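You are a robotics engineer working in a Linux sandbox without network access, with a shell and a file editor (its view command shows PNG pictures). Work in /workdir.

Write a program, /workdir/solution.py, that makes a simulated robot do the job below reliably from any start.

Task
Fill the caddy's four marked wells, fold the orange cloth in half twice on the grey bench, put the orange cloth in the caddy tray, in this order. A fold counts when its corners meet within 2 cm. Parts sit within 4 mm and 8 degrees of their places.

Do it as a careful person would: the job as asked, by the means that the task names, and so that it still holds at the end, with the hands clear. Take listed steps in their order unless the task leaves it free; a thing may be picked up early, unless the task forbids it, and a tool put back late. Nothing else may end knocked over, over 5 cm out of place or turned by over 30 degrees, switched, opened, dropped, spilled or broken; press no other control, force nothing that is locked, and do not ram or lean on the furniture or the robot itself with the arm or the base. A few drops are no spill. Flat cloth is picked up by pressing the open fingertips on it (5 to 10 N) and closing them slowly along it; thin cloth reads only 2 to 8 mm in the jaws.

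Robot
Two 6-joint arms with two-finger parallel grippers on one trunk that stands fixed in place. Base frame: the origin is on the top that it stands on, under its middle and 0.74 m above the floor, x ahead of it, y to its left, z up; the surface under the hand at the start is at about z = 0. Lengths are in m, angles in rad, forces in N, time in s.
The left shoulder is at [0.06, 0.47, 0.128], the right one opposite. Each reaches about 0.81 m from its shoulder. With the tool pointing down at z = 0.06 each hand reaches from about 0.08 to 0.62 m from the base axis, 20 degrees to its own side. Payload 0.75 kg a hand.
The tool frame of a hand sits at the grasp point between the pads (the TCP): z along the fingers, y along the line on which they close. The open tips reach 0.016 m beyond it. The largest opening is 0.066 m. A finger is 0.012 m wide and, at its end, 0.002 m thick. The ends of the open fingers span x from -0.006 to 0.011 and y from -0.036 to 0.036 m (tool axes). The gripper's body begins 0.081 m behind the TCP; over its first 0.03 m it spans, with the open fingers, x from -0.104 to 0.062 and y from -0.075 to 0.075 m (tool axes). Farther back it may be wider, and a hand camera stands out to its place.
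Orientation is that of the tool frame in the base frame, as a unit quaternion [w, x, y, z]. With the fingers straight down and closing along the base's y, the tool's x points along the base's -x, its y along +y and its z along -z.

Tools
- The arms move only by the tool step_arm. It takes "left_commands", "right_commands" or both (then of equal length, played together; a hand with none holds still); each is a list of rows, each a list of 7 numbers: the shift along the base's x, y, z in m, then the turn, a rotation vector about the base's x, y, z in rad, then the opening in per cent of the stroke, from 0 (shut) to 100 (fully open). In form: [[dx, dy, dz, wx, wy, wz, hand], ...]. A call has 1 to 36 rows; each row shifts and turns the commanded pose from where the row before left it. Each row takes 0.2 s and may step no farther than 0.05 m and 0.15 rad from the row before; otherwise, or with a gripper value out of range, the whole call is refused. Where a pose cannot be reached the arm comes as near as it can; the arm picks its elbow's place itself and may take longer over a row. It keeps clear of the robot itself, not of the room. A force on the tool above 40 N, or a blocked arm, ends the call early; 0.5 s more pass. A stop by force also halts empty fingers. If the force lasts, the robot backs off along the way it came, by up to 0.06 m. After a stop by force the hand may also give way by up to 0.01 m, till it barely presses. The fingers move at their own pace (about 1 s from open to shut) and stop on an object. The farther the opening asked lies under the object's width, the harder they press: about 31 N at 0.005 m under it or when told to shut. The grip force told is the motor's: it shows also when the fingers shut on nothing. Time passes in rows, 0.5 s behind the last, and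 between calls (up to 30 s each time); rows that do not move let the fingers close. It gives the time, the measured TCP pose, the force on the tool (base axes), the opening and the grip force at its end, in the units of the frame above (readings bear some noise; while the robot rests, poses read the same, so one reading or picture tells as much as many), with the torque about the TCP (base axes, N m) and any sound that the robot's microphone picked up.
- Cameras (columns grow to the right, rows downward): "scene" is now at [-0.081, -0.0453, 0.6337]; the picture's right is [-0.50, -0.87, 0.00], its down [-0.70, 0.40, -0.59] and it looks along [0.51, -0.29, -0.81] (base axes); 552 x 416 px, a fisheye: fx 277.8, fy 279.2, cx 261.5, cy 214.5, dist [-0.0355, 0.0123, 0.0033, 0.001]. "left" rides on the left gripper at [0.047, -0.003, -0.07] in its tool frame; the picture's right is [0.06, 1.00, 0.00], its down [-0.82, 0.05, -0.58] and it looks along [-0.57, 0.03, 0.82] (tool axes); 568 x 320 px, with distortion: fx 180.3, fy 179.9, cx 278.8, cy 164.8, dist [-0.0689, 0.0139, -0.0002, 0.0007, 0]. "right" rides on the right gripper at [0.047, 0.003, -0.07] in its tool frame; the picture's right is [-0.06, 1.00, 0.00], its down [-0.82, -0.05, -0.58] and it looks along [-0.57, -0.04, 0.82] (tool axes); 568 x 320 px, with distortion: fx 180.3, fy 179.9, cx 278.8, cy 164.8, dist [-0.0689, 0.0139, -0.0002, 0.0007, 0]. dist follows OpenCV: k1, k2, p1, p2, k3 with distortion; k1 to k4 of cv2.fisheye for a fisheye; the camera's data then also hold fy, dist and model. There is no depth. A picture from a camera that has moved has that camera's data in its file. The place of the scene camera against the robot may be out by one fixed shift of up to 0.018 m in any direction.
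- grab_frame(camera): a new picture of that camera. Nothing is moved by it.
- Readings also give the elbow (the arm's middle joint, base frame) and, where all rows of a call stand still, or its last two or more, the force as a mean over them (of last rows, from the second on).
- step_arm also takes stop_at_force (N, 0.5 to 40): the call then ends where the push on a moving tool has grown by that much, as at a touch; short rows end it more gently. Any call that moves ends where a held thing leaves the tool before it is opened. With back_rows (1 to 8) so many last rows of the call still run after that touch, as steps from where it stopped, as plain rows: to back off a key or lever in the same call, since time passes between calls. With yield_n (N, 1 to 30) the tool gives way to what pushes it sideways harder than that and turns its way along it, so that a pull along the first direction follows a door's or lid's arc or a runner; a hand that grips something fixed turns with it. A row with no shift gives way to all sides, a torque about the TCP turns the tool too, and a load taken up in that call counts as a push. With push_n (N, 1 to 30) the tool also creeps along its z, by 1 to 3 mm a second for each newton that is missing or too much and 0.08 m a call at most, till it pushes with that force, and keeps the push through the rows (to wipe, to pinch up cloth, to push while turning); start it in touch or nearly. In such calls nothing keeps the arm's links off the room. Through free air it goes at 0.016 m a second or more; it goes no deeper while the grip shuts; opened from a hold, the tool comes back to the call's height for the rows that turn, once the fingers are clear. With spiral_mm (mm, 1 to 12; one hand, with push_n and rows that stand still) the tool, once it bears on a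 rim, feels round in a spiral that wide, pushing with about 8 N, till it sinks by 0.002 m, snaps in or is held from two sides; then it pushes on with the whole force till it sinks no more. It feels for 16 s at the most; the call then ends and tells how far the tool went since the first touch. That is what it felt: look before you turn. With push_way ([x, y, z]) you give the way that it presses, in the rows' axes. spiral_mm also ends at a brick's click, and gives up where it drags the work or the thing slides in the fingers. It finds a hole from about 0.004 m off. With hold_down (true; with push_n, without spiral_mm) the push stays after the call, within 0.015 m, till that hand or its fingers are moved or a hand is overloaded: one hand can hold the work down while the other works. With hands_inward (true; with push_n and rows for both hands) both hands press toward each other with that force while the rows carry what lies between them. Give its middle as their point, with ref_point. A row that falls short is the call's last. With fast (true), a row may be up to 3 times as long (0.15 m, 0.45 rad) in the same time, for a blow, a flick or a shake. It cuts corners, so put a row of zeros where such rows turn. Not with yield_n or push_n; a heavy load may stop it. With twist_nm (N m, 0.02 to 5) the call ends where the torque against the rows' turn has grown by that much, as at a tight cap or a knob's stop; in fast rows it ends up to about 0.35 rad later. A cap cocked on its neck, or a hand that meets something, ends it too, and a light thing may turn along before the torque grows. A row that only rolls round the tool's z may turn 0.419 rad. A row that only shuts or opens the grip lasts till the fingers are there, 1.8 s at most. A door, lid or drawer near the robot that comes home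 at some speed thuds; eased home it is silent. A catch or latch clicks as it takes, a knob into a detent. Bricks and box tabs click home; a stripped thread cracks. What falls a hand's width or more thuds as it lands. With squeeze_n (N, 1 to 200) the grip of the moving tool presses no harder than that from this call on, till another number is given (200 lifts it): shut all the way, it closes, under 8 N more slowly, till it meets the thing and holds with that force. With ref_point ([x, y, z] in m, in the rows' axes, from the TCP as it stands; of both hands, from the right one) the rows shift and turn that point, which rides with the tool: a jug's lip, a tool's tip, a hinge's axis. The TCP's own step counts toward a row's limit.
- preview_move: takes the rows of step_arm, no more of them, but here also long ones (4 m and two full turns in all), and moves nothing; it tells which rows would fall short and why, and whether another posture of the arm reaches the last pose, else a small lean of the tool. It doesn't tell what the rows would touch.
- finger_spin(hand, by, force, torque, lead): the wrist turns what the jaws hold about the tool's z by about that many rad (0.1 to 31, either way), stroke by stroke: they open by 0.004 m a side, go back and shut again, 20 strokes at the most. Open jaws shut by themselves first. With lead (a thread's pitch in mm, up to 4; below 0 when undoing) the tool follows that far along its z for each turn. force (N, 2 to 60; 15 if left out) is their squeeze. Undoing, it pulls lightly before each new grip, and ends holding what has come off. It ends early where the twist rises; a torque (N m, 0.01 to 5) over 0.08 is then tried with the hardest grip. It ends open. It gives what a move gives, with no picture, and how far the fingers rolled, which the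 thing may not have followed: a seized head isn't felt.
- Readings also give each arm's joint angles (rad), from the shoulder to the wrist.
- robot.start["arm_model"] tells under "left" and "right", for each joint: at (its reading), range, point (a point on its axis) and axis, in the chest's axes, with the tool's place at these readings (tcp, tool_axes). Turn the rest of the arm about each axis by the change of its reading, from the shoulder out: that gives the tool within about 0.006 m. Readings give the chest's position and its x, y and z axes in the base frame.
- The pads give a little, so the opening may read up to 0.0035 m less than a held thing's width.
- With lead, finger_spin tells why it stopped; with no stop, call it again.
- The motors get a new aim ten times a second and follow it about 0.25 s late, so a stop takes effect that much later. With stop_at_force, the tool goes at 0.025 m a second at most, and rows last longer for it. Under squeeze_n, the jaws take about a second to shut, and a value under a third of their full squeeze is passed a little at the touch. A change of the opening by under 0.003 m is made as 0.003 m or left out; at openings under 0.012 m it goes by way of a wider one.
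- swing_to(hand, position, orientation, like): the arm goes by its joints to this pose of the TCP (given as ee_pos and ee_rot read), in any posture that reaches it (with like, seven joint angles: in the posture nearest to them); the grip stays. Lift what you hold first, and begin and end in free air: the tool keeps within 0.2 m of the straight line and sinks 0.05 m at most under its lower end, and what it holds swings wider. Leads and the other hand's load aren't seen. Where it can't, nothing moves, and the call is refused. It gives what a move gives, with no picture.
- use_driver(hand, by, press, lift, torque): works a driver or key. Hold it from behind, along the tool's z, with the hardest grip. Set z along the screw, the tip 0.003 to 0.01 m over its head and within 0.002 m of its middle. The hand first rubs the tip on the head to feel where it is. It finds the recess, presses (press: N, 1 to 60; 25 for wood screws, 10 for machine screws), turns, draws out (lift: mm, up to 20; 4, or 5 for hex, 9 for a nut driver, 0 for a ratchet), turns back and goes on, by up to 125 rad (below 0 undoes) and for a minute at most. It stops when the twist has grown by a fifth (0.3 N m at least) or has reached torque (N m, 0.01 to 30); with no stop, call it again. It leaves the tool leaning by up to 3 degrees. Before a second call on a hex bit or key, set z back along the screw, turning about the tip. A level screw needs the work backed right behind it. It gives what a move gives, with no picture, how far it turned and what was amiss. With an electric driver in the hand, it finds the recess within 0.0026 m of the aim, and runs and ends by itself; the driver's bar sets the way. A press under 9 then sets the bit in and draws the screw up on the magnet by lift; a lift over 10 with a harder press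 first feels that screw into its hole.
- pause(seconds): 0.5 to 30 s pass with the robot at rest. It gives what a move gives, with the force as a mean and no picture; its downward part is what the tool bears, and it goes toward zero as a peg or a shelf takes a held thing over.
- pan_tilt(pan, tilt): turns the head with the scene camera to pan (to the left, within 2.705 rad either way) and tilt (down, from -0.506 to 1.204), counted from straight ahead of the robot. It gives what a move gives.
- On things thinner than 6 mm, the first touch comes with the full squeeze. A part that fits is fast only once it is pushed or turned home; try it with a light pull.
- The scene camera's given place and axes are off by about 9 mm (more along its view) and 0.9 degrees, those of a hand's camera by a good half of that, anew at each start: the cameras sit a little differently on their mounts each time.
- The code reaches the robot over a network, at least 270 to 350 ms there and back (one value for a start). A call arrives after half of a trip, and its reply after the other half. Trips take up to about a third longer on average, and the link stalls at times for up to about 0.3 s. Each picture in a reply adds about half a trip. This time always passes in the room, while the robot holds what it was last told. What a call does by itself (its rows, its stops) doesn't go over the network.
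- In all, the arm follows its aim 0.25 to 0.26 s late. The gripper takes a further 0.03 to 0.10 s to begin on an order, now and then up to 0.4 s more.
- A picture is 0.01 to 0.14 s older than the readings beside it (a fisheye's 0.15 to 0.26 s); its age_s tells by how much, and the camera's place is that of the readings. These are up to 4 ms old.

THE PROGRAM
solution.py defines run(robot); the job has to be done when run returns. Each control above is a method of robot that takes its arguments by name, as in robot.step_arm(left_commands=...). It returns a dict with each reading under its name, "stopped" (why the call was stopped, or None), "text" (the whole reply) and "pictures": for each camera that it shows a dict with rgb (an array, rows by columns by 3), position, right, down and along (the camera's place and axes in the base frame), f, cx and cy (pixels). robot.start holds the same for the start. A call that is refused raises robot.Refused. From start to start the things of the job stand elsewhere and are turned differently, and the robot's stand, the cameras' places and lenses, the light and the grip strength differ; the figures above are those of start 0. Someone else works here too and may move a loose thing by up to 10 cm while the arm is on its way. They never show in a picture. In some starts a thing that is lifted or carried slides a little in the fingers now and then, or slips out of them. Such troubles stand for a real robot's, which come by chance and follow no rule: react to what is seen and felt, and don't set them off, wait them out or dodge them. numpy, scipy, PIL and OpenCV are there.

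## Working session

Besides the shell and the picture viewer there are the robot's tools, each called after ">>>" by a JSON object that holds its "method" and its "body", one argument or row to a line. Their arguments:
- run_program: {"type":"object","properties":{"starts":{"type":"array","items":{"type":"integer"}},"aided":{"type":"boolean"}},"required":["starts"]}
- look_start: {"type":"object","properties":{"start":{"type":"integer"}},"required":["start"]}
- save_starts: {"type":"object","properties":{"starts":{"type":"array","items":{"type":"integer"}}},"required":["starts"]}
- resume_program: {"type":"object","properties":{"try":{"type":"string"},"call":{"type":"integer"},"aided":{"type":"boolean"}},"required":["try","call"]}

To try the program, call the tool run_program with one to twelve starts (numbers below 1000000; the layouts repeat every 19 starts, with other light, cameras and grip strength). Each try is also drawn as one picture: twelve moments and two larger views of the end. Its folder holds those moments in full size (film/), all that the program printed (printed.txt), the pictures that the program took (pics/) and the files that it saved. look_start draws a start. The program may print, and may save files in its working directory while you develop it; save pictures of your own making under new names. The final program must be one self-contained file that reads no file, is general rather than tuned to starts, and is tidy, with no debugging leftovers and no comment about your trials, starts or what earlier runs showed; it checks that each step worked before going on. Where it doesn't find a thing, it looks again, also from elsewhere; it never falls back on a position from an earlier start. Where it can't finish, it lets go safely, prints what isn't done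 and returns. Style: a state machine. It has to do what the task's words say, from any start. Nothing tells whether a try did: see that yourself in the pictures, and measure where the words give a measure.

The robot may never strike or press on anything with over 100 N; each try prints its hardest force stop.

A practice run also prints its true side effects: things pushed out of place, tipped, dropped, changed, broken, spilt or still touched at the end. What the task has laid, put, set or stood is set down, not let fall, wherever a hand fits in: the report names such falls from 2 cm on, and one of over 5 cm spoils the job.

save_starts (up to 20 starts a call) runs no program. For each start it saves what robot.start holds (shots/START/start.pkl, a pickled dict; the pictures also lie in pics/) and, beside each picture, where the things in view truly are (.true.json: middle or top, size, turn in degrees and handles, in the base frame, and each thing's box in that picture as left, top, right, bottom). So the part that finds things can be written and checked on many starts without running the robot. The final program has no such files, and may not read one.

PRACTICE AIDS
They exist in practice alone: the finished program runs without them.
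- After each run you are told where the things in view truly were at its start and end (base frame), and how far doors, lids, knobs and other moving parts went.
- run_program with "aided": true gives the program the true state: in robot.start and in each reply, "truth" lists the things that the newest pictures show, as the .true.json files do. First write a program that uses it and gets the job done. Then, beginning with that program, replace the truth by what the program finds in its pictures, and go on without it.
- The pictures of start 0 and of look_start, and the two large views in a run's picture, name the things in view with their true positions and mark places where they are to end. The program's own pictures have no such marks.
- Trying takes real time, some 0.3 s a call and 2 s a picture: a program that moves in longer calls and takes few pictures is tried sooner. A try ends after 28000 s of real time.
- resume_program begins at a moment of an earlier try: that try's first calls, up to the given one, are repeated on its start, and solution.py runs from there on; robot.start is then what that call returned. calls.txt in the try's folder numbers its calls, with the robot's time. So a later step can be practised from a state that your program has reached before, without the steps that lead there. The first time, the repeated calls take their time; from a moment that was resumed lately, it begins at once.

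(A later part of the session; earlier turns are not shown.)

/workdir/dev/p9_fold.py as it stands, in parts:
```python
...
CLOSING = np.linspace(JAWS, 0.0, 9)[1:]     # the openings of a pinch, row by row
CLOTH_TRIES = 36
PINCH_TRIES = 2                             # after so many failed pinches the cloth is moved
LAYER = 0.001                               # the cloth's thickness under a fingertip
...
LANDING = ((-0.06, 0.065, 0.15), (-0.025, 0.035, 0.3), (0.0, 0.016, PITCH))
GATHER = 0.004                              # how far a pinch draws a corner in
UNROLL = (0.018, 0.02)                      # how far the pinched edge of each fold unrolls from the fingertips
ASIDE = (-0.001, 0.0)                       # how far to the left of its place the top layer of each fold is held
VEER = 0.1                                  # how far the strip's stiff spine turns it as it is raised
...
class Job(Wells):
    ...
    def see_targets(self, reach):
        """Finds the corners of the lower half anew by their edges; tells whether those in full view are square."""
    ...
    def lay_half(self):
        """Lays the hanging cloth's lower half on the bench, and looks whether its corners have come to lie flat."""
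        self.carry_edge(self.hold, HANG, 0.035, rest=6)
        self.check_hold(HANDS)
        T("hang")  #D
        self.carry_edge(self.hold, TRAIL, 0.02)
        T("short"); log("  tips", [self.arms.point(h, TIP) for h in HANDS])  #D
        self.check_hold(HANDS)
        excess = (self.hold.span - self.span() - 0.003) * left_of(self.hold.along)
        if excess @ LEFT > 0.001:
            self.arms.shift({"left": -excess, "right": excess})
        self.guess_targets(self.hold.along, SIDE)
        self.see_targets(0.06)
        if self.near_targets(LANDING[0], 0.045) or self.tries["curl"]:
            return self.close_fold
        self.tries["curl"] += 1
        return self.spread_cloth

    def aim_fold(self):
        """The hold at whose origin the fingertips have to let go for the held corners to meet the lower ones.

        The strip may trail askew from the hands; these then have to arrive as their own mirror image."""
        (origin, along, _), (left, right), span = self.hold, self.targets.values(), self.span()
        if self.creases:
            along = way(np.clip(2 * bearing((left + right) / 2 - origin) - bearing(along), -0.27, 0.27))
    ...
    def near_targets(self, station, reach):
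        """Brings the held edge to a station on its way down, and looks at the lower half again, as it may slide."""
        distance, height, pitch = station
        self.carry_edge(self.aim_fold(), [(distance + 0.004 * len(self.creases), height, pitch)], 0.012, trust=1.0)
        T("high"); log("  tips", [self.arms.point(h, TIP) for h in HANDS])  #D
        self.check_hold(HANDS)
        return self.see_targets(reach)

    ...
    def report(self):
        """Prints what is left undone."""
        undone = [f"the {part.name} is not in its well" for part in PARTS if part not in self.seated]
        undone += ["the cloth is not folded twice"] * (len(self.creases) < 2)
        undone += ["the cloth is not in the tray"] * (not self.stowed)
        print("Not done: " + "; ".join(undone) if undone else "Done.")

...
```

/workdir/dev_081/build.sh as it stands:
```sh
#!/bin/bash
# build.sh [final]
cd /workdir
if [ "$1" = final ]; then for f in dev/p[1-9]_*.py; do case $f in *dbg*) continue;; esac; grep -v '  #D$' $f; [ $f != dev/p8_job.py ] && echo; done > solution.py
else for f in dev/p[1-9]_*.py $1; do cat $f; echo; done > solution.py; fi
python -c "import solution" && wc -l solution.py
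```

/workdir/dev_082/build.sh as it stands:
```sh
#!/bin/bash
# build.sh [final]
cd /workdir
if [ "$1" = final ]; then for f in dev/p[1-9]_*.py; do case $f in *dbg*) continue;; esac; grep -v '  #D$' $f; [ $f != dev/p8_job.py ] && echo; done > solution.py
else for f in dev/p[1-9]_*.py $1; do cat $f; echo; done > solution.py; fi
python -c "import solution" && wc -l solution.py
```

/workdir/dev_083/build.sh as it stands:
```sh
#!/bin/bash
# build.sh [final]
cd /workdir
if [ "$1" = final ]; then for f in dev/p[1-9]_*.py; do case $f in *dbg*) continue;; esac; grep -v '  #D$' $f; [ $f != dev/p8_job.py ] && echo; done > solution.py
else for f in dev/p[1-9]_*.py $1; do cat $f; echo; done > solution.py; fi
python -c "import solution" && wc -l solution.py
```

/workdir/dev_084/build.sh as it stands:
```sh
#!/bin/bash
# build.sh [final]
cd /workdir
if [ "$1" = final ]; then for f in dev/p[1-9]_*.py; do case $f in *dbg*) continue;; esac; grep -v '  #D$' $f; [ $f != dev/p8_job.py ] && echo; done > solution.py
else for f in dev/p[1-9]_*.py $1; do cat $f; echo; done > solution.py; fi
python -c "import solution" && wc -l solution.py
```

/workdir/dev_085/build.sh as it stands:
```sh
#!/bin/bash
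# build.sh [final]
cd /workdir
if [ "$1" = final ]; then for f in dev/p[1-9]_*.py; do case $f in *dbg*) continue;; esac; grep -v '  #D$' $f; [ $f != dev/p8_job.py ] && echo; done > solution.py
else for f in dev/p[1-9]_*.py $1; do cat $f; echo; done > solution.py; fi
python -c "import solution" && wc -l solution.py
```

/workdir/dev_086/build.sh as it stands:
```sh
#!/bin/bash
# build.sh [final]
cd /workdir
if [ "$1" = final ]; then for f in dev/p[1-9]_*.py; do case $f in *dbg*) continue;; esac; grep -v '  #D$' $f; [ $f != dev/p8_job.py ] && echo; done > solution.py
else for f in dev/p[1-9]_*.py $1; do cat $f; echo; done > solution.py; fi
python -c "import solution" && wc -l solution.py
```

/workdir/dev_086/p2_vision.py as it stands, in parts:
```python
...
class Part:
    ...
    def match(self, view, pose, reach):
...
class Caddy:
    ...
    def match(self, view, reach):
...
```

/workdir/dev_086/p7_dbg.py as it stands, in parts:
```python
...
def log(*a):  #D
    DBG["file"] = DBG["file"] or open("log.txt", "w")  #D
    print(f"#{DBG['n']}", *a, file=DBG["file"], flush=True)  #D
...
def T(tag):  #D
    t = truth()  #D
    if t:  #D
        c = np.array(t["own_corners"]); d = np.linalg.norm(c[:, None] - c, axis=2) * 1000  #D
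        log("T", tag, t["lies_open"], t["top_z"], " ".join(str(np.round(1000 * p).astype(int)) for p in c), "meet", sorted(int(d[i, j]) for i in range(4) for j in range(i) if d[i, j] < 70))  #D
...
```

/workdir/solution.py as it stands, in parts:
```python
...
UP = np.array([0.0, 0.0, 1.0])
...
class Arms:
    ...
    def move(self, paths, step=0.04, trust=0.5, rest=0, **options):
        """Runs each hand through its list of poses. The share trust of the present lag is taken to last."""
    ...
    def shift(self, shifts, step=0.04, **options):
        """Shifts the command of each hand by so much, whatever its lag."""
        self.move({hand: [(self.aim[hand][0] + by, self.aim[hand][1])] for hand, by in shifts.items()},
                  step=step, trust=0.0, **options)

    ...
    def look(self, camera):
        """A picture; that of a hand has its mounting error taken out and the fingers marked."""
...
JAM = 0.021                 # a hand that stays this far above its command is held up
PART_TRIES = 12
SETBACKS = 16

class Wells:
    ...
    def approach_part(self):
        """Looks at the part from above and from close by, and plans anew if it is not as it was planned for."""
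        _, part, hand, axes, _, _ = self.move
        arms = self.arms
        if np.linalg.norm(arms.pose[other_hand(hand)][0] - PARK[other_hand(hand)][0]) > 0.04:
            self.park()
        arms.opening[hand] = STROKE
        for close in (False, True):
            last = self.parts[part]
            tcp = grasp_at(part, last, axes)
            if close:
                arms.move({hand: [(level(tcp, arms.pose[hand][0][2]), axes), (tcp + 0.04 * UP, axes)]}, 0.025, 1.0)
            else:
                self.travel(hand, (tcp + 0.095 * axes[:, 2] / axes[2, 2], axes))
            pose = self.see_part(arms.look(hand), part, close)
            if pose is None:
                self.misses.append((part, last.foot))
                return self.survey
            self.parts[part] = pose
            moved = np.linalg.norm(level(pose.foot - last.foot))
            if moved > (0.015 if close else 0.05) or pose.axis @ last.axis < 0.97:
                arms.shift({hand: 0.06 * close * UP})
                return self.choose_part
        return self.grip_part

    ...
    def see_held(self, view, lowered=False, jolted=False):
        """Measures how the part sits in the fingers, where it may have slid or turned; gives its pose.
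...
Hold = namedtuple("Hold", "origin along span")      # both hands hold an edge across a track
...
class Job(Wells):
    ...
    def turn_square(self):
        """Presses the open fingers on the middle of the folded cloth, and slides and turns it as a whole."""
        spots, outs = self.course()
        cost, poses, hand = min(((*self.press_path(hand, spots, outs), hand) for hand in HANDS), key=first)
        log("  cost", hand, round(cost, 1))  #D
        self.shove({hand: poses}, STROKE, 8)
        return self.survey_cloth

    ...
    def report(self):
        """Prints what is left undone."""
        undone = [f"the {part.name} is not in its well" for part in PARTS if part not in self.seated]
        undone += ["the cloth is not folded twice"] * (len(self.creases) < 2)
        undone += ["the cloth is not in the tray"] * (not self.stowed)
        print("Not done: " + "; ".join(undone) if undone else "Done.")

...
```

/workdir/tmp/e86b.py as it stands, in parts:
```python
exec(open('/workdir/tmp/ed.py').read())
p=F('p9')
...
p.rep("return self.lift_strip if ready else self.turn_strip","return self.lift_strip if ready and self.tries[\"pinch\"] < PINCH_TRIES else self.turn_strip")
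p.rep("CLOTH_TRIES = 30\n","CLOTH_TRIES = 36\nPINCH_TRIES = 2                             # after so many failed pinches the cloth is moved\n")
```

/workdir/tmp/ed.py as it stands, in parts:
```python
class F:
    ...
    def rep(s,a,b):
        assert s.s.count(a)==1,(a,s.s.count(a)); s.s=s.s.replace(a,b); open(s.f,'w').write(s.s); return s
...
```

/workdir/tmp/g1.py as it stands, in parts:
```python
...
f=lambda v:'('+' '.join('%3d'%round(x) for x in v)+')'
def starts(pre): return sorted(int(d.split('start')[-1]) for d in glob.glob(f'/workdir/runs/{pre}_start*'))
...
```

```bash
cd /workdir/tmp; cat > g41.py <<'E'
import sys,re,numpy as np
from g1 import starts,f
R=[]
for pre in sys.argv[1:]:
  for s in starts(pre):
    lane=None; cur=None; n=0
    for l in open(f'/workdir/runs/{pre}_start{s}/log.txt'):
        w=l.split()
        if len(w)<2 or not re.match(r'#\d+$',w[0]): continue
        if w[1]=='lane': lane=float(w[2])
        if '== STATE survey_cloth' in l: n+=1
        if '== STATE lay_half' in l: cur=dict(lo=[],lane=lane,n=n,call=int(w[0][1:]))
        if cur is None: continue
        if w[1]=='LOWER': cur['lo'].append([np.array([float(v) for v in g.split(',')]) for g in re.findall(r'\(array\(\[(.*?)\]\), \(',l)])
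        if w[1]=='T':
            c=np.array([[int(v) for v in g.split()] for g in re.findall(r'\[([-\d ]+)\]',l.split('meet')[0])],float)
            if w[2]=='hang': o=np.argsort(-c[:,2]); cur['up']=sorted(o[:2],key=lambda k:-c[k,1]); cur['o']=o[2:]
            if w[2]=='FOLD1':
                lo=sorted(cur['o'],key=lambda k:-c[k,1]); up=cur['up']
                a,b=cur['lo'][0]; off=1000*((a+b)[1]/2-cur['lane']); yaw=np.degrees(np.arctan2(-(a-b)[0],(a-b)[1]))
                a,b=cur['lo'][-1]; off2=1000*((a+b)[1]/2-cur['lane']); yaw2=np.degrees(np.arctan2(-(a-b)[0],(a-b)[1]))
                R.append([int(pre),s,cur['n'],cur['call'],off,yaw,off2,yaw2,*(c[up[0]]-c[lo[0]]),*(c[up[1]]-c[lo[1]])]); cur=None
R=np.array(R)
for r in R[np.argsort(R[:,5])]: print(f(r[:4]),f(r[4:8]),f(r[8:11]),f(r[11:14]))
for name,m in (('all',np.ones(len(R),bool)),('straight',(abs(R[:,4])<18)&(abs(R[:,5])<3.5)),('85+',(R[:,0]>=85)&(abs(R[:,4])<18))):
    print(name,m.sum(),'median',np.median(R[m,8:],0),'sd',R[m,8:].std(0).round())
m=abs(R[:,4])<35
X=np.c_[np.ones(m.sum()),R[m,4],R[m,5]]
for k,nm in zip((8,9,11,12),('Lx','Ly','Rx','Ry')):
    b=np.linalg.lstsq(X,R[m,k],rcond=None)[0]; res=R[m,k]-X@b; se=np.sqrt(np.diag(np.linalg.inv(X.T@X)))*res.std()
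    print(nm,b.round(2),se.round(2),res.std().round(1))
E
python g41.py 083 084 085 086
```

```text
( 86  79   5 216) ( 12  -8   7  -4) (-20  -6   0) (  3   1   4)
( 86  77   8 235) ( 29  -7  29  -5) ( 11   7  10) (-20  23  -5)
( 83  12   6 278) ( 22  -7   9  -1) (  8   6   0) (-11   5   6)
( 83   2   6 228) ( 24  -6  25  -5) (  3   1   1) (-18  14   3)
( 84  50   6 270) ( 13  -5  -4  -2) (  0  19   9) (-26  18   1)
( 84  41   5 213) ( -1  -5  -6  -4) ( 11 -18   2) (  8   2   5)
( 86  89   7 257) ( 23  -5  21  -2) ( 39   0   3) ( -8   8   1)
( 84  40   5 216) ( 14  -4  15  -1) ( 25  -2   1) (  0   9   9)
( 84  45   6 252) (  7  -4  12  -1) ( 25 -34  -3) ( 14 -11   7)
( 85  66   8 281) (  9  -4   9  -4) ( -2 -20  16) ( -3 -12   0)
( 84  49  10 388) ( 14  -4  16   0) ( 19 -13  -3) (-10  -7   1)
( 83   5   8 301) (-11  -3 -21  -5) (  0  -9  10) (  4  11  10)
( 86  69   8 264) ( 19  -2   4   2) ( 13  13  17) (-49  14  -6)
( 85  64   7 292) ( 19  -2  27   4) ( 17  -3   8) (  2   7   1)
( 86  66  10 315) (  9  -2  12   3) ( 10 -10  11) (  3   0   6)
( 86  94   6 243) ( -9  -1  -8  -2) (-12   4   7) (  0  -1   5)
( 83   4   4 196) ( -6  -1 -15  -3) ( 17  -7  -4) ( 10   0   9)
( 83  11   5 232) ( -1  -1   0   1) ( -8 -21  -4) (-32 -11   4)
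( 86  84   6 265) (  2  -1   0   0) ( -6  -4   4) ( 13   1   2)
( 84  51   5 265) ( -2  -1 -12   0) ( -2   1   8) (  0   2   7)
( 83   1   5 227) (-17  -1 -32  -1) ( -5  -7  13) (  1  13   5)
( 84  56  16 382) (  4  -1   5   3) ( 23  -8   2) ( 16  -8  -4)
( 83   6   5 219) (  9  -1   0   0) (  2  -1  12) (  7  -2   5)
( 85  72   7 240) (  4  -1  -1  -1) (-23  -6  -2) ( -3  16   2)
( 85  62   7 303) (-11  -1 -19   3) ( -4  -1  14) ( -4   1  11)
( 85  68  13 356) (  4   0   6   1) ( -9 -11   0) ( -2   4   4)
( 86  74   4 256) (  7   0  16   2) ( -8 -18  -5) (-19   6   5)
( 84  47   8 339) ( -3   0  -8  -1) (-21   4  11) ( 17  -4  -1)
( 83  16   7 289) ( 41   0  59   6) ( -1   7   2) (-53 -12   0)
( 84  54   7 304) ( 43   0  52   9) ( 62   1   5) (-30  -2   3)
( 84  52   4 255) ( 42   0  45   9) ( 25   1  -3) (  3  14   6)
( 85  71   6 274) ( 40   0  28   3) (  4  -9   3) (  1   9   6)
( 83   0   4 191) ( 14   0  21   1) ( -4 -11  -1) ( 18   0   1)
( 83  15   4 202) ( -1   0  -7   1) ( 16   0   9) (  9  -4  -3)
( 85  59   9 261) (  3   0   1   2) ( -9  -3  -3) (-24   2   0)
( 86  57   7 240) (  7   1   9   1) (-15 -17  -2) ( 16  -5   1)
( 83  18   9 376) ( 12   2  13   1) ( 12   9  11) ( -3  23   8)
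( 84  55   4 242) ( -9   2   2   3) ( -2  -5   6) ( -6   1   6)
( 85  57   9 306) (  3   2   4   2) (  6  15   2) (-10   4  -8)
( 85  61  10 284) (-27   4 -45   2) ( 35  18  13) ( 67   9   1)
( 83   8   6 281) (-22   4 -45   0) ( 16   0   1) ( 12   8  11)
( 86  82   5 204) (-14   4 -29   4) (  0  -7  -2) (  8   5   4)
( 84  48  11 318) (-50   6 -53   0) (  2  -5   2) ( 57  23  -5)
all 43 median [ 2. -3.  2.  0.  2.  4.] sd [17. 11.  6. 21.  9.  4.]
straight 22 median [-4.  -5.5  5.   0.5  1.   4.5] sd [12.  8.  6. 13.  8.  5.]
85+ 13 median [-8. -6.  0. -2.  1.  4.] sd [ 9.  9.  7. 11.  6.  4.]
Lx [3.78 0.15 0.14] [2.69 0.25 1.09] 14.6
Ly [-3.23  0.12  0.68] [2.01 0.19 0.81] 10.9
Rx [ 2.92 -0.66  0.51] [2.89 0.27 1.17] 15.7
Ry [3.31 0.12 0.04] [1.57 0.15 0.63] 8.5
```

```bash
cd /workdir; cat > tmp/e87.py <<'E'
exec(open('/workdir/tmp/ed.py').read())
p=F('p9')
p.rep('''        self.see_targets(0.06)
        if self.near_targets(LANDING[0], 0.045) or self.tries["curl"]:
            return self.close_fold
        self.tries["curl"] += 1
        return self.spread_cloth
''','''        self.see_targets(0.06)
        self.tries["trail"] += 1
        last = self.tries["trail"] >= TRAIL_TRIES or self.tries["cloth"] > CLOTH_TRIES / 2
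        if (self.lies_straight() or last) and (self.near_targets(LANDING[0], 0.045) or last):
            return self.close_fold
        return self.spread_cloth

    def lies_straight(self):
        """Whether the lower half has trailed true. One that lies askew is pushed round as the fold closes."""
        (left, right), slack = self.targets.values(), 0.012 + 0.005 * self.tries["trail"]
        return abs((left[1] + right[1]) / 2 - self.hold.origin[1]) < slack and abs(left[0] - right[0]) < slack
''')
p.rep('"""Lays the hanging cloth\'s lower half on the bench, and looks whether its corners have come to lie flat."""','"""Lays the hanging cloth\'s lower half on the bench, and looks whether it has come to lie straight and flat."""')
p.rep('CLOTH_TRIES = 36\n','CLOTH_TRIES = 30\nTRAIL_TRIES = 3\n')
p.rep('UNROLL = (0.018, 0.02)  ','UNROLL = (0.02, 0.021)  ')
p.rep('ASIDE = (-0.001, 0.0) ','ASIDE = (0.001, 0.0)  ')
p.rep('''print("Not done: " + "; ".join(undone) if undone else "Done.")''','''print("Not done: " + "; ".join(undone) if undone else "All steps are carried out.")
        if self.creases:
            print("The folds were checked by the cloth's outline, which does not show how closely its corners meet.")''')
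E
python tmp/e87.py; git diff --no-index --stat dev_086 dev | tail -3; grep -nE "STATE|see_held|SETBACK|plan |lying|locate|SLIP|stopped" runs/086_start80/log.txt | tail -42 | cut -c1-200; grep -n "def grasp_at" -A16 dev/p4_parts.py; grep -nE "^[A-Z_]+ = Part|Part\(" dev/p*.py | cut -c1-220
```

```text
119:#53 == STATE seat_part 99.7 lens brush
121:#55 see_held 1.13 [17.7  0.1 49.1] -> [17.7  0.1 49.1] [-19.1  -0.  -54. ]
125:#56 == STATE release_part 105.0 lens brush
128:#58 == STATE survey 109.1 lens brush
133:#61 lying (np.float64(0.14027315985842734), Pose(foot=array([0.2922, 0.0621, 0.0115]), axis=array([0.3827, 0.9239, 0.    ])))
134:#61 locate lens brush 0.12454891390297285 Pose(foot=array([ 0.2788,  0.1308, -0.    ]), axis=array([0., 0., 1.]))
136:#61 locate swab tube 0.9599094439189556 Pose(foot=array([ 0.2823, -0.0782, -0.    ]), axis=array([0., 0., 1.]))
138:#61 locate air duster 0.6616625606112164 Pose(foot=array([ 0.1997, -0.0484,  0.    ]), axis=array([0., 0., 1.]))
139:#61 == STATE choose_part 114.4 lens brush
140:#61 plan swab tube 1.9748875154642678 right Pose(foot=array([ 0.5595, -0.1905,  0.004 ]), axis=array([0., 0., 1.]))
141:#61 == STATE approach_part 114.4 swab tube
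146:#65 == STATE grip_part 122.9 swab tube
151:#68 == STATE carry_part 128.5 swab tube
153:#70 see_held 1.75 [18.5 -0.  51. ] -> [18.1 -0.1 50.6] [-16.5   0.3 -54.9]
155:#72 see_held 1.86 [18.1 -0.1 50.6] -> [19.   0.4 52.8] [-16.5  -0.1 -54.9]
159:#73 == STATE align_part 138.7 swab tube
160:#74 see_held 1.92 [19.   0.4 52.8] -> [19.   0.4 52.8] [-16.5  -0.1 -54.9]
169:#78 see_held 1.95 [19.   0.4 52.8] -> [19.   0.4 52.8] [-16.5  -0.1 -54.9]
178:#82 see_held 1.9 [19.   0.4 52.8] -> [19.   0.4 52.8] [-16.5  -0.1 -54.9]
181:#82 == STATE seat_part 154.0 swab tube
183:#84 see_held 1.79 [19.   0.4 52.8] -> [19.   0.4 52.8] [-16.5  -0.1 -54.9]
187:#85 == STATE release_part 159.4 swab tube
190:#87 == STATE survey 163.5 swab tube
195:#90 lying (np.float64(0.1330767353948584), Pose(foot=array([0.2924, 0.0622, 0.0115]), axis=array([0.3827, 0.9239, 0.    ])))
196:#90 locate lens brush 0.12067798729375409 Pose(foot=array([ 0.276 ,  0.1291, -0.    ]), axis=array([0., 0., 1.]))
199:#90 locate air duster 0.6875928413004418 Pose(foot=array([ 0.2006, -0.048 ,  0.    ]), axis=array([0., 0., 1.]))
200:#90 == STATE choose_part 168.6 swab tube
201:#90 plan air duster 0.37864712109508647 right Pose(foot=array([ 0.5564, -0.2423,  0.004 ]), axis=array([0., 0., 1.]))
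202:#90 == STATE approach_part 168.6 air duster
207:#94 == STATE grip_part 177.5 air duster
212:#97 == STATE carry_part 182.9 air duster
214:#99 see_held 1.44 [16.7 -0.  58.5] -> [20.3  1.6 89.9] [ -9.9  -1.  -56.4]
215:#100 STOP stopped in row 12 (right hand): the held thing left the tool; the commanded pose is now the measured one
216:#100 SETBACK stopped in row 12 (right hand): the held thing left the tool; the commanded pose is now the measured one
217:#100 == STATE recover 189.2 air duster
221:#102 == STATE survey 192.4 air duster
226:#105 lying (np.float64(0.13810646815668365), Pose(foot=array([0.2925, 0.0615, 0.0115]), axis=array([0.3827, 0.9239, 0.    ])))
227:#105 locate lens brush 0.12374948668310091 Pose(foot=array([ 0.2791,  0.1303, -0.    ]), axis=array([0., 0., 1.]))
230:#105 lying (np.float64(0.7545397489444239), Pose(foot=array([ 0.4311, -0.1908,  0.0182]), axis=array([ 0.1305, -0.9914,  0.    ])))
231:#105 locate air duster 0.7045397489444238 Pose(foot=array([ 0.4311, -0.1908,  0.0182]), axis=array([ 0.1305, -0.9914,  0.    ]))
232:#105 == STATE choose_part 197.2 air duster
233:#105 plan air duster inf None None
7:def grasp_at(part, pose, axes):
8-    """The TCP that has the pads on a part; on a lying one the tips stay off the bench."""
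9-    tcp = pose.foot + part.grip * pose.axis - axes @ PAD
10-    return tcp + UP * max(0.0, 0.021 - tcp[2])
11-
12-
13-def grasp_cost(hand, part, pose, axes, obstacles):
14-    """Lower for more room round the hand and a more natural posture; infinite where it cannot be done."""
15-    tcp = grasp_at(part, pose, axes)
16-    if not (reachable(hand, tcp, axes) and reachable(hand, tcp + 0.1 * UP, axes)):
17-        return np.inf
18-    points = tcp + hand_points(part.width + 0.02) @ axes.T
19-    room = min(clearance(points, obstacles), 0.01 + points[:, 2].min())
20-    if room < 0.003:
21-        return np.inf
22-    strain = 0 if reachable(hand, tcp, axes, 0.555) else 0.5
23-    return max(0.0, 0.025 - room) ** 2 / 1e-4 + 0.4 * spin_of(hand, (tcp, axes)) ** 2 + strain
dev/p2_vision.py:219:    Part("spray bottle", 0, 0.055, ("blue",), [
dev/p2_vision.py:223:    Part("lens brush", 1, 0.051, ("brown", "black"), [
dev/p2_vision.py:226:    Part("swab tube", 2, 0.052, ("green",), [
dev/p2_vision.py:229:    Part("air duster", 3, 0.060, ("red",), [
bash: git: command not found
```

```bash
cd /workdir; grep -h "see_held" runs/08[3-6]_start*/log.txt | python -c "
import sys,re,numpy as np
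v=[]
for l in sys.stdin:
    g=re.findall(r'\[(.*?)\]',l)
    a=np.array(g[0].split(),float); b=np.array(g[1].split(),float); v.append(b[2]-a[2])
v=np.array(v); print(len(v),np.sort(v)[-25:].round(),np.sort(v)[:8].round())"; grep -n "def plan_move" -B32 -A28 dev/p4_parts.py; cat tmp/ed.py
```

```text
1343 [ 3.  3.  3.  3.  3.  3.  3.  3.  4.  4.  4.  4.  4.  5.  5. 10. 14. 16.
 21. 27. 28. 28. 29. 31. 33.] [-3. -3. -2. -2. -2. -2. -2. -2.]
5-
6-
7-def grasp_at(part, pose, axes):
8-    """The TCP that has the pads on a part; on a lying one the tips stay off the bench."""
9-    tcp = pose.foot + part.grip * pose.axis - axes @ PAD
10-    return tcp + UP * max(0.0, 0.021 - tcp[2])
11-
12-
13-def grasp_cost(hand, part, pose, axes, obstacles):
14-    """Lower for more room round the hand and a more natural posture; infinite where it cannot be done."""
15-    tcp = grasp_at(part, pose, axes)
16-    if not (reachable(hand, tcp, axes) and reachable(hand, tcp + 0.1 * UP, axes)):
17-        return np.inf
18-    points = tcp + hand_points(part.width + 0.02) @ axes.T
19-    room = min(clearance(points, obstacles), 0.01 + points[:, 2].min())
20-    if room < 0.003:
21-        return np.inf
22-    strain = 0 if reachable(hand, tcp, axes, 0.555) else 0.5
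23-    return max(0.0, 0.025 - room) ** 2 / 1e-4 + 0.4 * spin_of(hand, (tcp, axes)) ** 2 + strain
24-
25-
26-def best_grasp(hand, part, pose, lean, obstacles):
27-    """The cheapest tool axes that hold the part as they would hold a standing one with that lean."""
28-    if pose.axis[2] > 0.7:
29-        options = [tool_axes(outward(hand, pose.foot) + spin, lean) for spin in np.arange(-2.4, 2.5, 0.2)]
30-    else:
31-        options = [tool_axes(bearing(pose.axis), lean - np.pi / 2)]
32-    near = obstacles[np.linalg.norm(obstacles[:, :2] - pose.foot[:2], axis=1) < 0.22 + obstacles[:, 2]]
33-    near = np.vstack([near, POLE])
34-    return min(((grasp_cost(hand, part, pose, axes, near), axes) for axes in options), key=first)
35-
36-
37:def plan_move(part, pose, goals, hands, leans, obstacles):
38-    """The cheapest way to take a part from its pose to one of the goals."""
39-    best = Move(np.inf, part, None, None, None, None)
40-    for hand in hands:
41-        for lean in leans:
42-            cost, pick = best_grasp(hand, part, pose, lean, obstacles)
43-            cost += 3 * (lean - leans[0]) ** 2
44-            for goal in goals:
45-                if cost < best.cost:
46-                    more, place = best_grasp(hand, part, goal, lean, obstacles)
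47-                    if cost + more < best.cost:
48-                        best = Move(cost + more, part, hand, pick, place, goal)
49-    return best
50-
51-
52-def footprint(part, pose):
53-    """The part as obstacles."""
54-    spots = pose.foot + pose.axis * np.linspace(0, part.height, 5)[:, None]
55-    return np.c_[spots[:, :2], np.full(5, part.radius), spots[:, 2] + part.radius * (1 - pose.axis[2])]
56-
57-
58-def free_spots(obstacles, caddy, wish, count):
59-    """Places on the bare bench with room round them, near the place wished for and apart from one another."""
60-    spots = np.array([[x, y, 0.0] for x in np.arange(0.16, 0.6, 0.02) for y in np.arange(-0.34, 0.36, 0.02)])
61-    spots = spots[(np.abs(caddy.local(spots)[:, :2]) > [Caddy.HALF_X, Caddy.HALF_Y]).any(1)]
62-    room = (np.linalg.norm(spots[:, None, :2] - obstacles[:, :2], axis=2) - obstacles[:, 2]).min(1)
63-    chosen = []
64-    for index in np.argsort(np.linalg.norm(spots - wish, axis=1) - 6 * np.minimum(room, 0.07)):
65-        if room[index] > 0.03 and all(np.linalg.norm(spots[index] - spot) > 0.06 for spot in chosen):
class F:
    def __init__(s,n): s.f='/workdir/dev/'+[x for x in __import__('os').listdir('/workdir/dev') if x.startswith(n) and x.endswith('.py')][0]; s.s=open(s.f).read()
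    def rep(s,a,b):
        assert s.s.count(a)==1,(a,s.s.count(a)); s.s=s.s.replace(a,b); open(s.f,'w').write(s.s); return s
    def between(s,a,b,new):
        assert s.s.count(a)==1,(a,s.s.count(a)); i=s.s.index(a); j=s.s.index(b,i+1) if b else len(s.s); s.s=s.s[:i]+new+s.s[j:]; open(s.f,'w').write(s.s); return s
```

```bash
cd /workdir; python - <<'E'
import glob,re,numpy as np
for fn in sorted(glob.glob('runs/0[6-8]*_start*/log.txt')):
    L=[l for l in open(fn,errors='ignore')]
    S=[(i,l.split()[3]) for i,l in enumerate(L) if '== STATE' in l]
    for k,(i,s) in enumerate(S[:-1]):
        if s=='recover' and S[k+1][1]=='stand_part': print('RECOVER',fn,[x[1] for x in S[k+1:k+9]])
    for i,l in enumerate(L):
        if ' see_held ' in l:
            g=re.findall(r'\[(.*?)\]',l); d=np.array(g[1].split(),float)-np.array(g[0].split(),float)
            if np.linalg.norm(d)>18:
                k=max(k for k,(j,_) in enumerate(S) if j<i); first=not any(' see_held ' in x for x in L[S[k][0]:i])
                print(fn[5:18],S[k][1],'first' if first else '',d.round(),L[S[k][0]].split()[5:],[x[1][:5] for x in S[k+1:k+6]])
E
```

```text
RECOVER runs/064_start10/log.txt ['stand_part', 'release_part', 'survey', 'choose_part', 'approach_part', 'grip_part', 'carry_part', 'align_part']
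RECOVER runs/076_start14/log.txt ['stand_part', 'release_part', 'survey', 'choose_part', 'approach_part', 'grip_part', 'carry_part', 'align_part']
RECOVER runs/076_start15/log.txt ['stand_part', 'release_part', 'survey', 'choose_part', 'approach_part', 'grip_part', 'carry_part', 'align_part']
RECOVER runs/076_start15/log.txt ['stand_part', 'release_part', 'survey', 'choose_part', 'approach_part', 'grip_part', 'carry_part', 'align_part']
RECOVER runs/076_start15/log.txt ['stand_part', 'release_part', 'survey', 'choose_part', 'approach_part', 'grip_part', 'carry_part', 'align_part']
076_start15/l seat_part first [-30.   0.  -4.] ['lens', 'brush'] ['align', 'seat_', 'relea', 'surve', 'choos']
076_start9/lo carry_part first [ 4. -0. 20.] ['spray', 'bottle'] ['align', 'seat_', 'relea', 'surve', 'choos']
082_start13/l carry_part first [10. -1. 20.] ['spray', 'bottle'] ['align', 'seat_', 'relea', 'surve', 'choos']
082_start17/l carry_part first [16. -0. 27.] ['spray', 'bottle'] ['align', 'seat_', 'relea', 'surve', 'choos']
RECOVER runs/083_start12/log.txt ['stand_part', 'release_part', 'survey', 'choose_part', 'approach_part', 'grip_part', 'carry_part', 'align_part']
083_start12/l carry_part first [ 9.  3. 21.] ['air', 'duster'] ['recov', 'stand', 'relea', 'surve', 'choos']
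RECOVER runs/084_start51/log.txt ['stand_part', 'release_part', 'survey', 'choose_part', 'approach_part', 'grip_part', 'carry_part', 'align_part']
084_start51/l recover first [ 2. -2. 29.] ['spray', 'bottle'] ['stand', 'relea', 'surve', 'choos', 'appro']
085_start57/l carry_part first [ 0. -2. 27.] ['air', 'duster'] ['recov', 'surve', 'choos', 'appro', 'grip_']
085_start62/l carry_part first [11. -1. 33.] ['spray', 'bottle'] ['recov', 'surve', 'choos', 'appro', 'grip_']
RECOVER runs/085_start74/log.txt ['stand_part', 'release_part', 'survey', 'choose_part', 'approach_part', 'grip_part', 'carry_part', 'recover']
RECOVER runs/085_start74/log.txt ['stand_part', 'release_part', 'survey', 'choose_part', 'approach_part', 'grip_part', 'carry_part', 'recover']
RECOVER runs/085_start74/log.txt ['stand_part', 'release_part', 'survey', 'choose_part', 'approach_part', 'grip_part', 'carry_part', 'recover']
RECOVER runs/085_start74/log.txt ['stand_part', 'release_part', 'survey', 'choose_part', 'approach_part', 'grip_part', 'carry_part', 'recover']
RECOVER runs/085_start74/log.txt ['stand_part', 'release_part', 'survey', 'choose_part', 'approach_part', 'grip_part', 'carry_part', 'recover']
RECOVER runs/085_start74/log.txt ['stand_part', 'release_part', 'survey', 'choose_part', 'approach_part', 'grip_part', 'carry_part', 'recover']
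RECOVER runs/085_start74/log.txt ['stand_part', 'release_part', 'survey', 'choose_part', 'approach_part', 'grip_part', 'carry_part', 'recover']
RECOVER runs/085_start74/log.txt ['stand_part', 'release_part', 'survey', 'choose_part', 'approach_part', 'grip_part', 'carry_part', 'recover']
RECOVER runs/085_start74/log.txt ['stand_part', 'release_part', 'survey', 'choose_part', 'approach_part', 'grip_part', 'carry_part', 'recover']
RECOVER runs/085_start74/log.txt ['stand_part', 'release_part', 'survey', 'choose_part', 'approach_part', 'grip_part', 'carry_part', 'recover']
RECOVER runs/085_start74/log.txt ['stand_part', 'release_part', 'survey', 'choose_part']
085_start74/l carry_part first [ 4. -1. 28.] ['air', 'duster'] ['recov', 'stand', 'relea', 'surve', 'choos']
085_start74/l carry_part first [ 4. -2. 28.] ['air', 'duster'] ['recov', 'stand', 'relea', 'surve', 'choos']
086_start80/l carry_part first [ 4.  2. 31.] ['air', 'duster'] ['recov', 'surve', 'choos']
```

```bash
cd /workdir; cat > tmp/e87b.py <<'E'
exec(open('/workdir/tmp/ed.py').read())
p=F('p8')
p.rep('''        arms = self.arms
        arms.shift({hand: 0.05 * UP}, 0.015)
        self.see_held(arms.look(hand))
        if np''','''        arms, gripped = self.arms, self.held.foot
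        arms.shift({hand: 0.05 * UP}, 0.015)
        self.see_held(arms.look(hand))
        if np.linalg.norm(self.held.foot - gripped) > LOOSE:
            self.move = self.move._replace(place=self.move.pick, goal=self.parts[part])
            return self.stand_part
        if np''')
p.rep('''PART_TRIES = 12
''','''LOOSE = 0.019               # a part that has slid this far in the fingers is set down and gripped anew
PART_TRIES = 12
''')
E
python tmp/e87b.py; cp -r dev dev_087; dev/build.sh final; grep -nE "\bV\.|\bV\[|\blog\(|\bT\(|snap\(|show\(|draw\(|#D|truth|time\.|import |open\(" solution.py; grep -n -B3 "^# -------" solution.py | cat -A | cut -c1-90; sed -n 1,40p solution.py
python - <<'E'
import ast,builtins,re
src=open('/workdir/solution.py').read(); t=ast.parse(src)
import solution
names={n.id for n in ast.walk(t) if isinstance(n,ast.Name) and isinstance(n.ctx,ast.Load)}
bound={n.id for n in ast.walk(t) if isinstance(n,ast.Name) and not isinstance(n.ctx,ast.Load)}|{n.arg for n in ast.walk(t) if isinstance(n,ast.arg)}|{n.name for n in ast.walk(t) if isinstance(n,(ast.FunctionDef,ast.ClassDef,ast.ExceptHandler))}
print('undefined',[n for n in names if n not in bound and not hasattr(solution,n) and not hasattr(builtins,n)])
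attrs={n.attr for n in ast.walk(t) if isinstance(n,ast.Attribute) and isinstance(n.ctx,ast.Load)}
print('unused defs',[n.name for n in ast.walk(t) if isinstance(n,(ast.FunctionDef,ast.ClassDef)) and n.name not in names|attrs])
print('unused globals',[n for n in vars(solution) if n not in names and not n.startswith('__')])
print('unused attrs',{n.attr for n in ast.walk(t) if isinstance(n,ast.Attribute) and isinstance(n.ctx,ast.Store)}-attrs)
for f in ast.walk(t):
    if isinstance(f,ast.FunctionDef):
        st={n.id for n in ast.walk(f) if isinstance(n,ast.Name) and isinstance(n.ctx,ast.Store)}|{a.arg for a in f.args.args}; ld={n.id for n in ast.walk(f) if isinstance(n,ast.Name) and isinstance(n.ctx,ast.Load)}
        if st-ld-{'_','self'}: print('unused local',f.name,st-ld-{'_','self'})
        inner={n.arg for n in ast.walk(f) if isinstance(n,ast.arg)}|{n.name for n in ast.walk(f) if isinstance(n,(ast.FunctionDef,ast.ExceptHandler))}
        un=[n for n in ld-st-inner if not hasattr(solution,n) and not hasattr(builtins,n)]
        if un: print('free',f.name,un)
print('long',[i+1 for i,l in enumerate(src.split('\n')) if len(l)>126])
E
```

```text
2147 solution.py
2:from collections import Counter, namedtuple
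3:from contextlib import suppress
4:from itertools import permutations, product
6:import cv2
7:import numpy as np
8:from scipy.ndimage import gaussian_filter1d, maximum_filter1d
9:from scipy.spatial.transform import Rotation
179:    def snap(self, signal, pixels, normals, reach):
250:    points, normals, light = np.vstack(points), np.vstack(normals), np.log(view.val + 0.15)
372:                score, total = score + weight * np.log(share + 0.03), total + weight
396:        found, fall = view.snap(view.rgb, pixels, normals, reach)
554:                found[these], fall = view.snap(signal, pixels[these], normals[these], reach)
1808:    def judge_open(self):
8-from scipy.ndimage import gaussian_filter1d, maximum_filter1d$
9-from scipy.spatial.transform import Rotation$
10-$
11:# ---------------------------------------------------------------- geometry$
--$
96-    return point, axes$
97-$
98-$
99:# ---------------------------------------------------------------- pictures$
--$
231-$
232-$
233-$
234:# ---------------------------------------------------------------- the fingers$
--$
270-    return cv2.dilate(cover, np.ones((7, 7), np.uint8)) > 0$
271-$
272-$
273:# ---------------------------------------------------------------- the four parts$
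--$
466-)$
467-$
468-$
469:# ---------------------------------------------------------------- the caddy$
--$
581-        return agree, caddy$
582-$
583-$
584:# ---------------------------------------------------------------- the robot$
--$
757-        self.take(self.robot.pan_tilt(pan=pan, tilt=tilt))$
758-$
759-$
760:# ---------------------------------------------------------------- room for the hands$
--$
806-    return [(point + lift * UP, axes) for point, axes in stops] + [goal]$
807-$
808-$
809:# ---------------------------------------------------------------- planning a part's m
--$
875-    return chosen[:count]$
876-$
877-$
878:# ---------------------------------------------------------------- the cloth$
--$
1087-    return 20 * end[1] + sum(room_cost(hand, *pose, obstacles)$
1088-                             for place in places for hand, pose in abreast(place, alo
1089-$
1090:# ---------------------------------------------------------------- the job$
--$
1528-        self.arms.touch([self.move.hand], 3)$
1529-        return self.release_part$
1530-$
1531:# ---------------------------------------------------------------- the cloth's part o
"""Fill the caddy's wells, fold the cloth twice and lay it in the caddy's tray."""
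from collections import Counter, namedtuple
from contextlib import suppress
from itertools import permutations, product

import cv2
import numpy as np
from scipy.ndimage import gaussian_filter1d, maximum_filter1d
from scipy.spatial.transform import Rotation

# ---------------------------------------------------------------- geometry

UP = np.array([0.0, 0.0, 1.0])
HANDS = ("left", "right")
SHOULDER = {"left": np.array([0.06, 0.47, 0.128]), "right": np.array([0.06, -0.47, 0.128])}
UPPER_ARM, FOREARM, WRIST_TO_TCP = 0.3059, 0.3, 0.2
ROCK = 0.09                                 # how far a hand is rocked to find how level its jaws are
SLACK = np.array([0.015, 0.045, 0.03, 0.012, 0.018, 0.016])     # more than friction lets each joint trail by
STROKE = 0.066
TIP = np.array([0.003, 0.0, 0.016])         # middle of the fingertips, tool axes
WALL_X, TALL = 0.72, 0.5
POLE = np.array([[0.0, 0.0, 0.045, TALL]])  # the head's pole as an obstacle: x, y, radius, top


def first(pair):
    return pair[0]


def unit(v):
    return v / (np.linalg.norm(v, axis=-1, keepdims=True) + 1e-12)


def wrap(angle):
    return (angle + np.pi) % (2 * np.pi) - np.pi


def level(v, z=0.0):
    """The same place on the bench, at height z."""
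    return np.array([v[0], v[1], z])

undefined []
unused defs []
unused globals ['run']
unused attrs set()
unused local turn_square {'cost'}
free mean_of ['points', 'view', 'bands', 'shifts']
free doubt ['part', 'self']
free fallen ['part']
free fit ['free', 'view', 'leeway', 'self']
free moved ['arms', 'middle', 'axes', 'self']
free misses ['found', 'moved', 'view', 'normals']
free moved ['pivot', 'caddy']
free misses ['found', 'points', 'view', 'normals', 'moved']
free prior ['pivot', 'moved', 'leeway', 'self']
free prior ['axis', 'guess', 'slid', 'up', 'axes']
long [730, 1772]
```

```bash
cd /workdir; python - <<'E'
import re
s=open('solution.py').read()
s=re.sub(r'\n+(# -{64} )',r'\n\n\n\1',s)
s=s.replace('Rotation\n\n\n# ---','Rotation\n\n# ---')
s=re.sub(r'\n{4,}','\n\n\n',s).rstrip()+'\n'
a='cost, poses, hand = min(((*self.press_path'
assert s.count(a)==1; s=s.replace(a,'_, poses, hand = min(((*self.press_path')
open('solution.py','w').write(s)
import importlib,solution,numpy as np
from collections import Counter
j=solution.Job.__new__(solution.Job); j.tries=Counter(trail=1); j.hold=solution.Hold(np.array([.365,.15,0]),-solution.AHEAD,.22)
for l,r in (([.29,.29,0],[.295,.015,0]),([.29,.32,0],[.295,.04,0]),([.28,.29,0],[.305,.015,0])):
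    j.targets=dict(left=np.array(l),right=np.array(r)); print(j.lies_straight())
j.seated=set(solution.PARTS); j.creases=[1,2]; j.stowed=True; j.report()
E
tail -22 solution.py; grep -n "def lay_half" -A24 solution.py; cp solution.py final_087.py
```

```text
True
False
False
All steps are carried out.
The folds were checked by the cloth's outline, which does not show how closely its corners meet.
    def report(self):
        """Prints what is left undone."""
        undone = [f"the {part.name} is not in its well" for part in PARTS if part not in self.seated]
        undone += ["the cloth is not folded twice"] * (len(self.creases) < 2)
        undone += ["the cloth is not in the tray"] * (not self.stowed)
        print("Not done: " + "; ".join(undone) if undone else "All steps are carried out.")
        if self.creases:
            print("The folds were checked by the cloth's outline, which does not show how closely its corners meet.")

    def run(self):
        state = self.survey
        while state and self.tries["setback"] < SETBACKS + 5:
            try:
                state = state()
            except (Setback, self.arms.robot.Refused) as setback:
                self.tries["setback"] += 1
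                state = self.free_cloth if self.tries["cloth"] and self.held is None else self.recover
        self.report()


def run(robot):
    Job(robot).run()
1908:    def lay_half(self):
1909-        """Lays the hanging cloth's lower half on the bench, and looks whether it has come to lie straight and flat."""
1910-        self.carry_edge(self.hold, HANG, 0.035, rest=6)
1911-        self.check_hold(HANDS)
1912-        self.carry_edge(self.hold, TRAIL, 0.02)
1913-        self.check_hold(HANDS)
1914-        excess = (self.hold.span - self.span() - 0.003) * left_of(self.hold.along)
1915-        if excess @ LEFT > 0.001:
1916-            self.arms.shift({"left": -excess, "right": excess})
1917-        self.guess_targets(self.hold.along, SIDE)
1918-        self.see_targets(0.06)
1919-        self.tries["trail"] += 1
1920-        last = self.tries["trail"] >= TRAIL_TRIES or self.tries["cloth"] > CLOTH_TRIES / 2
1921-        if (self.lies_straight() or last) and (self.near_targets(LANDING[0], 0.045) or last):
1922-            return self.close_fold
1923-        return self.spread_cloth
1924-
1925-    def lies_straight(self):
1926-        """Whether the lower half has trailed true. One that lies askew is pushed round as the fold closes."""
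1927-        (left, right), slack = self.targets.values(), 0.012 + 0.005 * self.tries["trail"]
1928-        return abs((left[1] + right[1]) / 2 - self.hold.origin[1]) < slack and abs(left[0] - right[0]) < slack
1929-
1930-    def aim_fold(self):
1931-        """The hold at whose origin the fingertips have to let go for the held corners to meet the lower ones.
1932-
```

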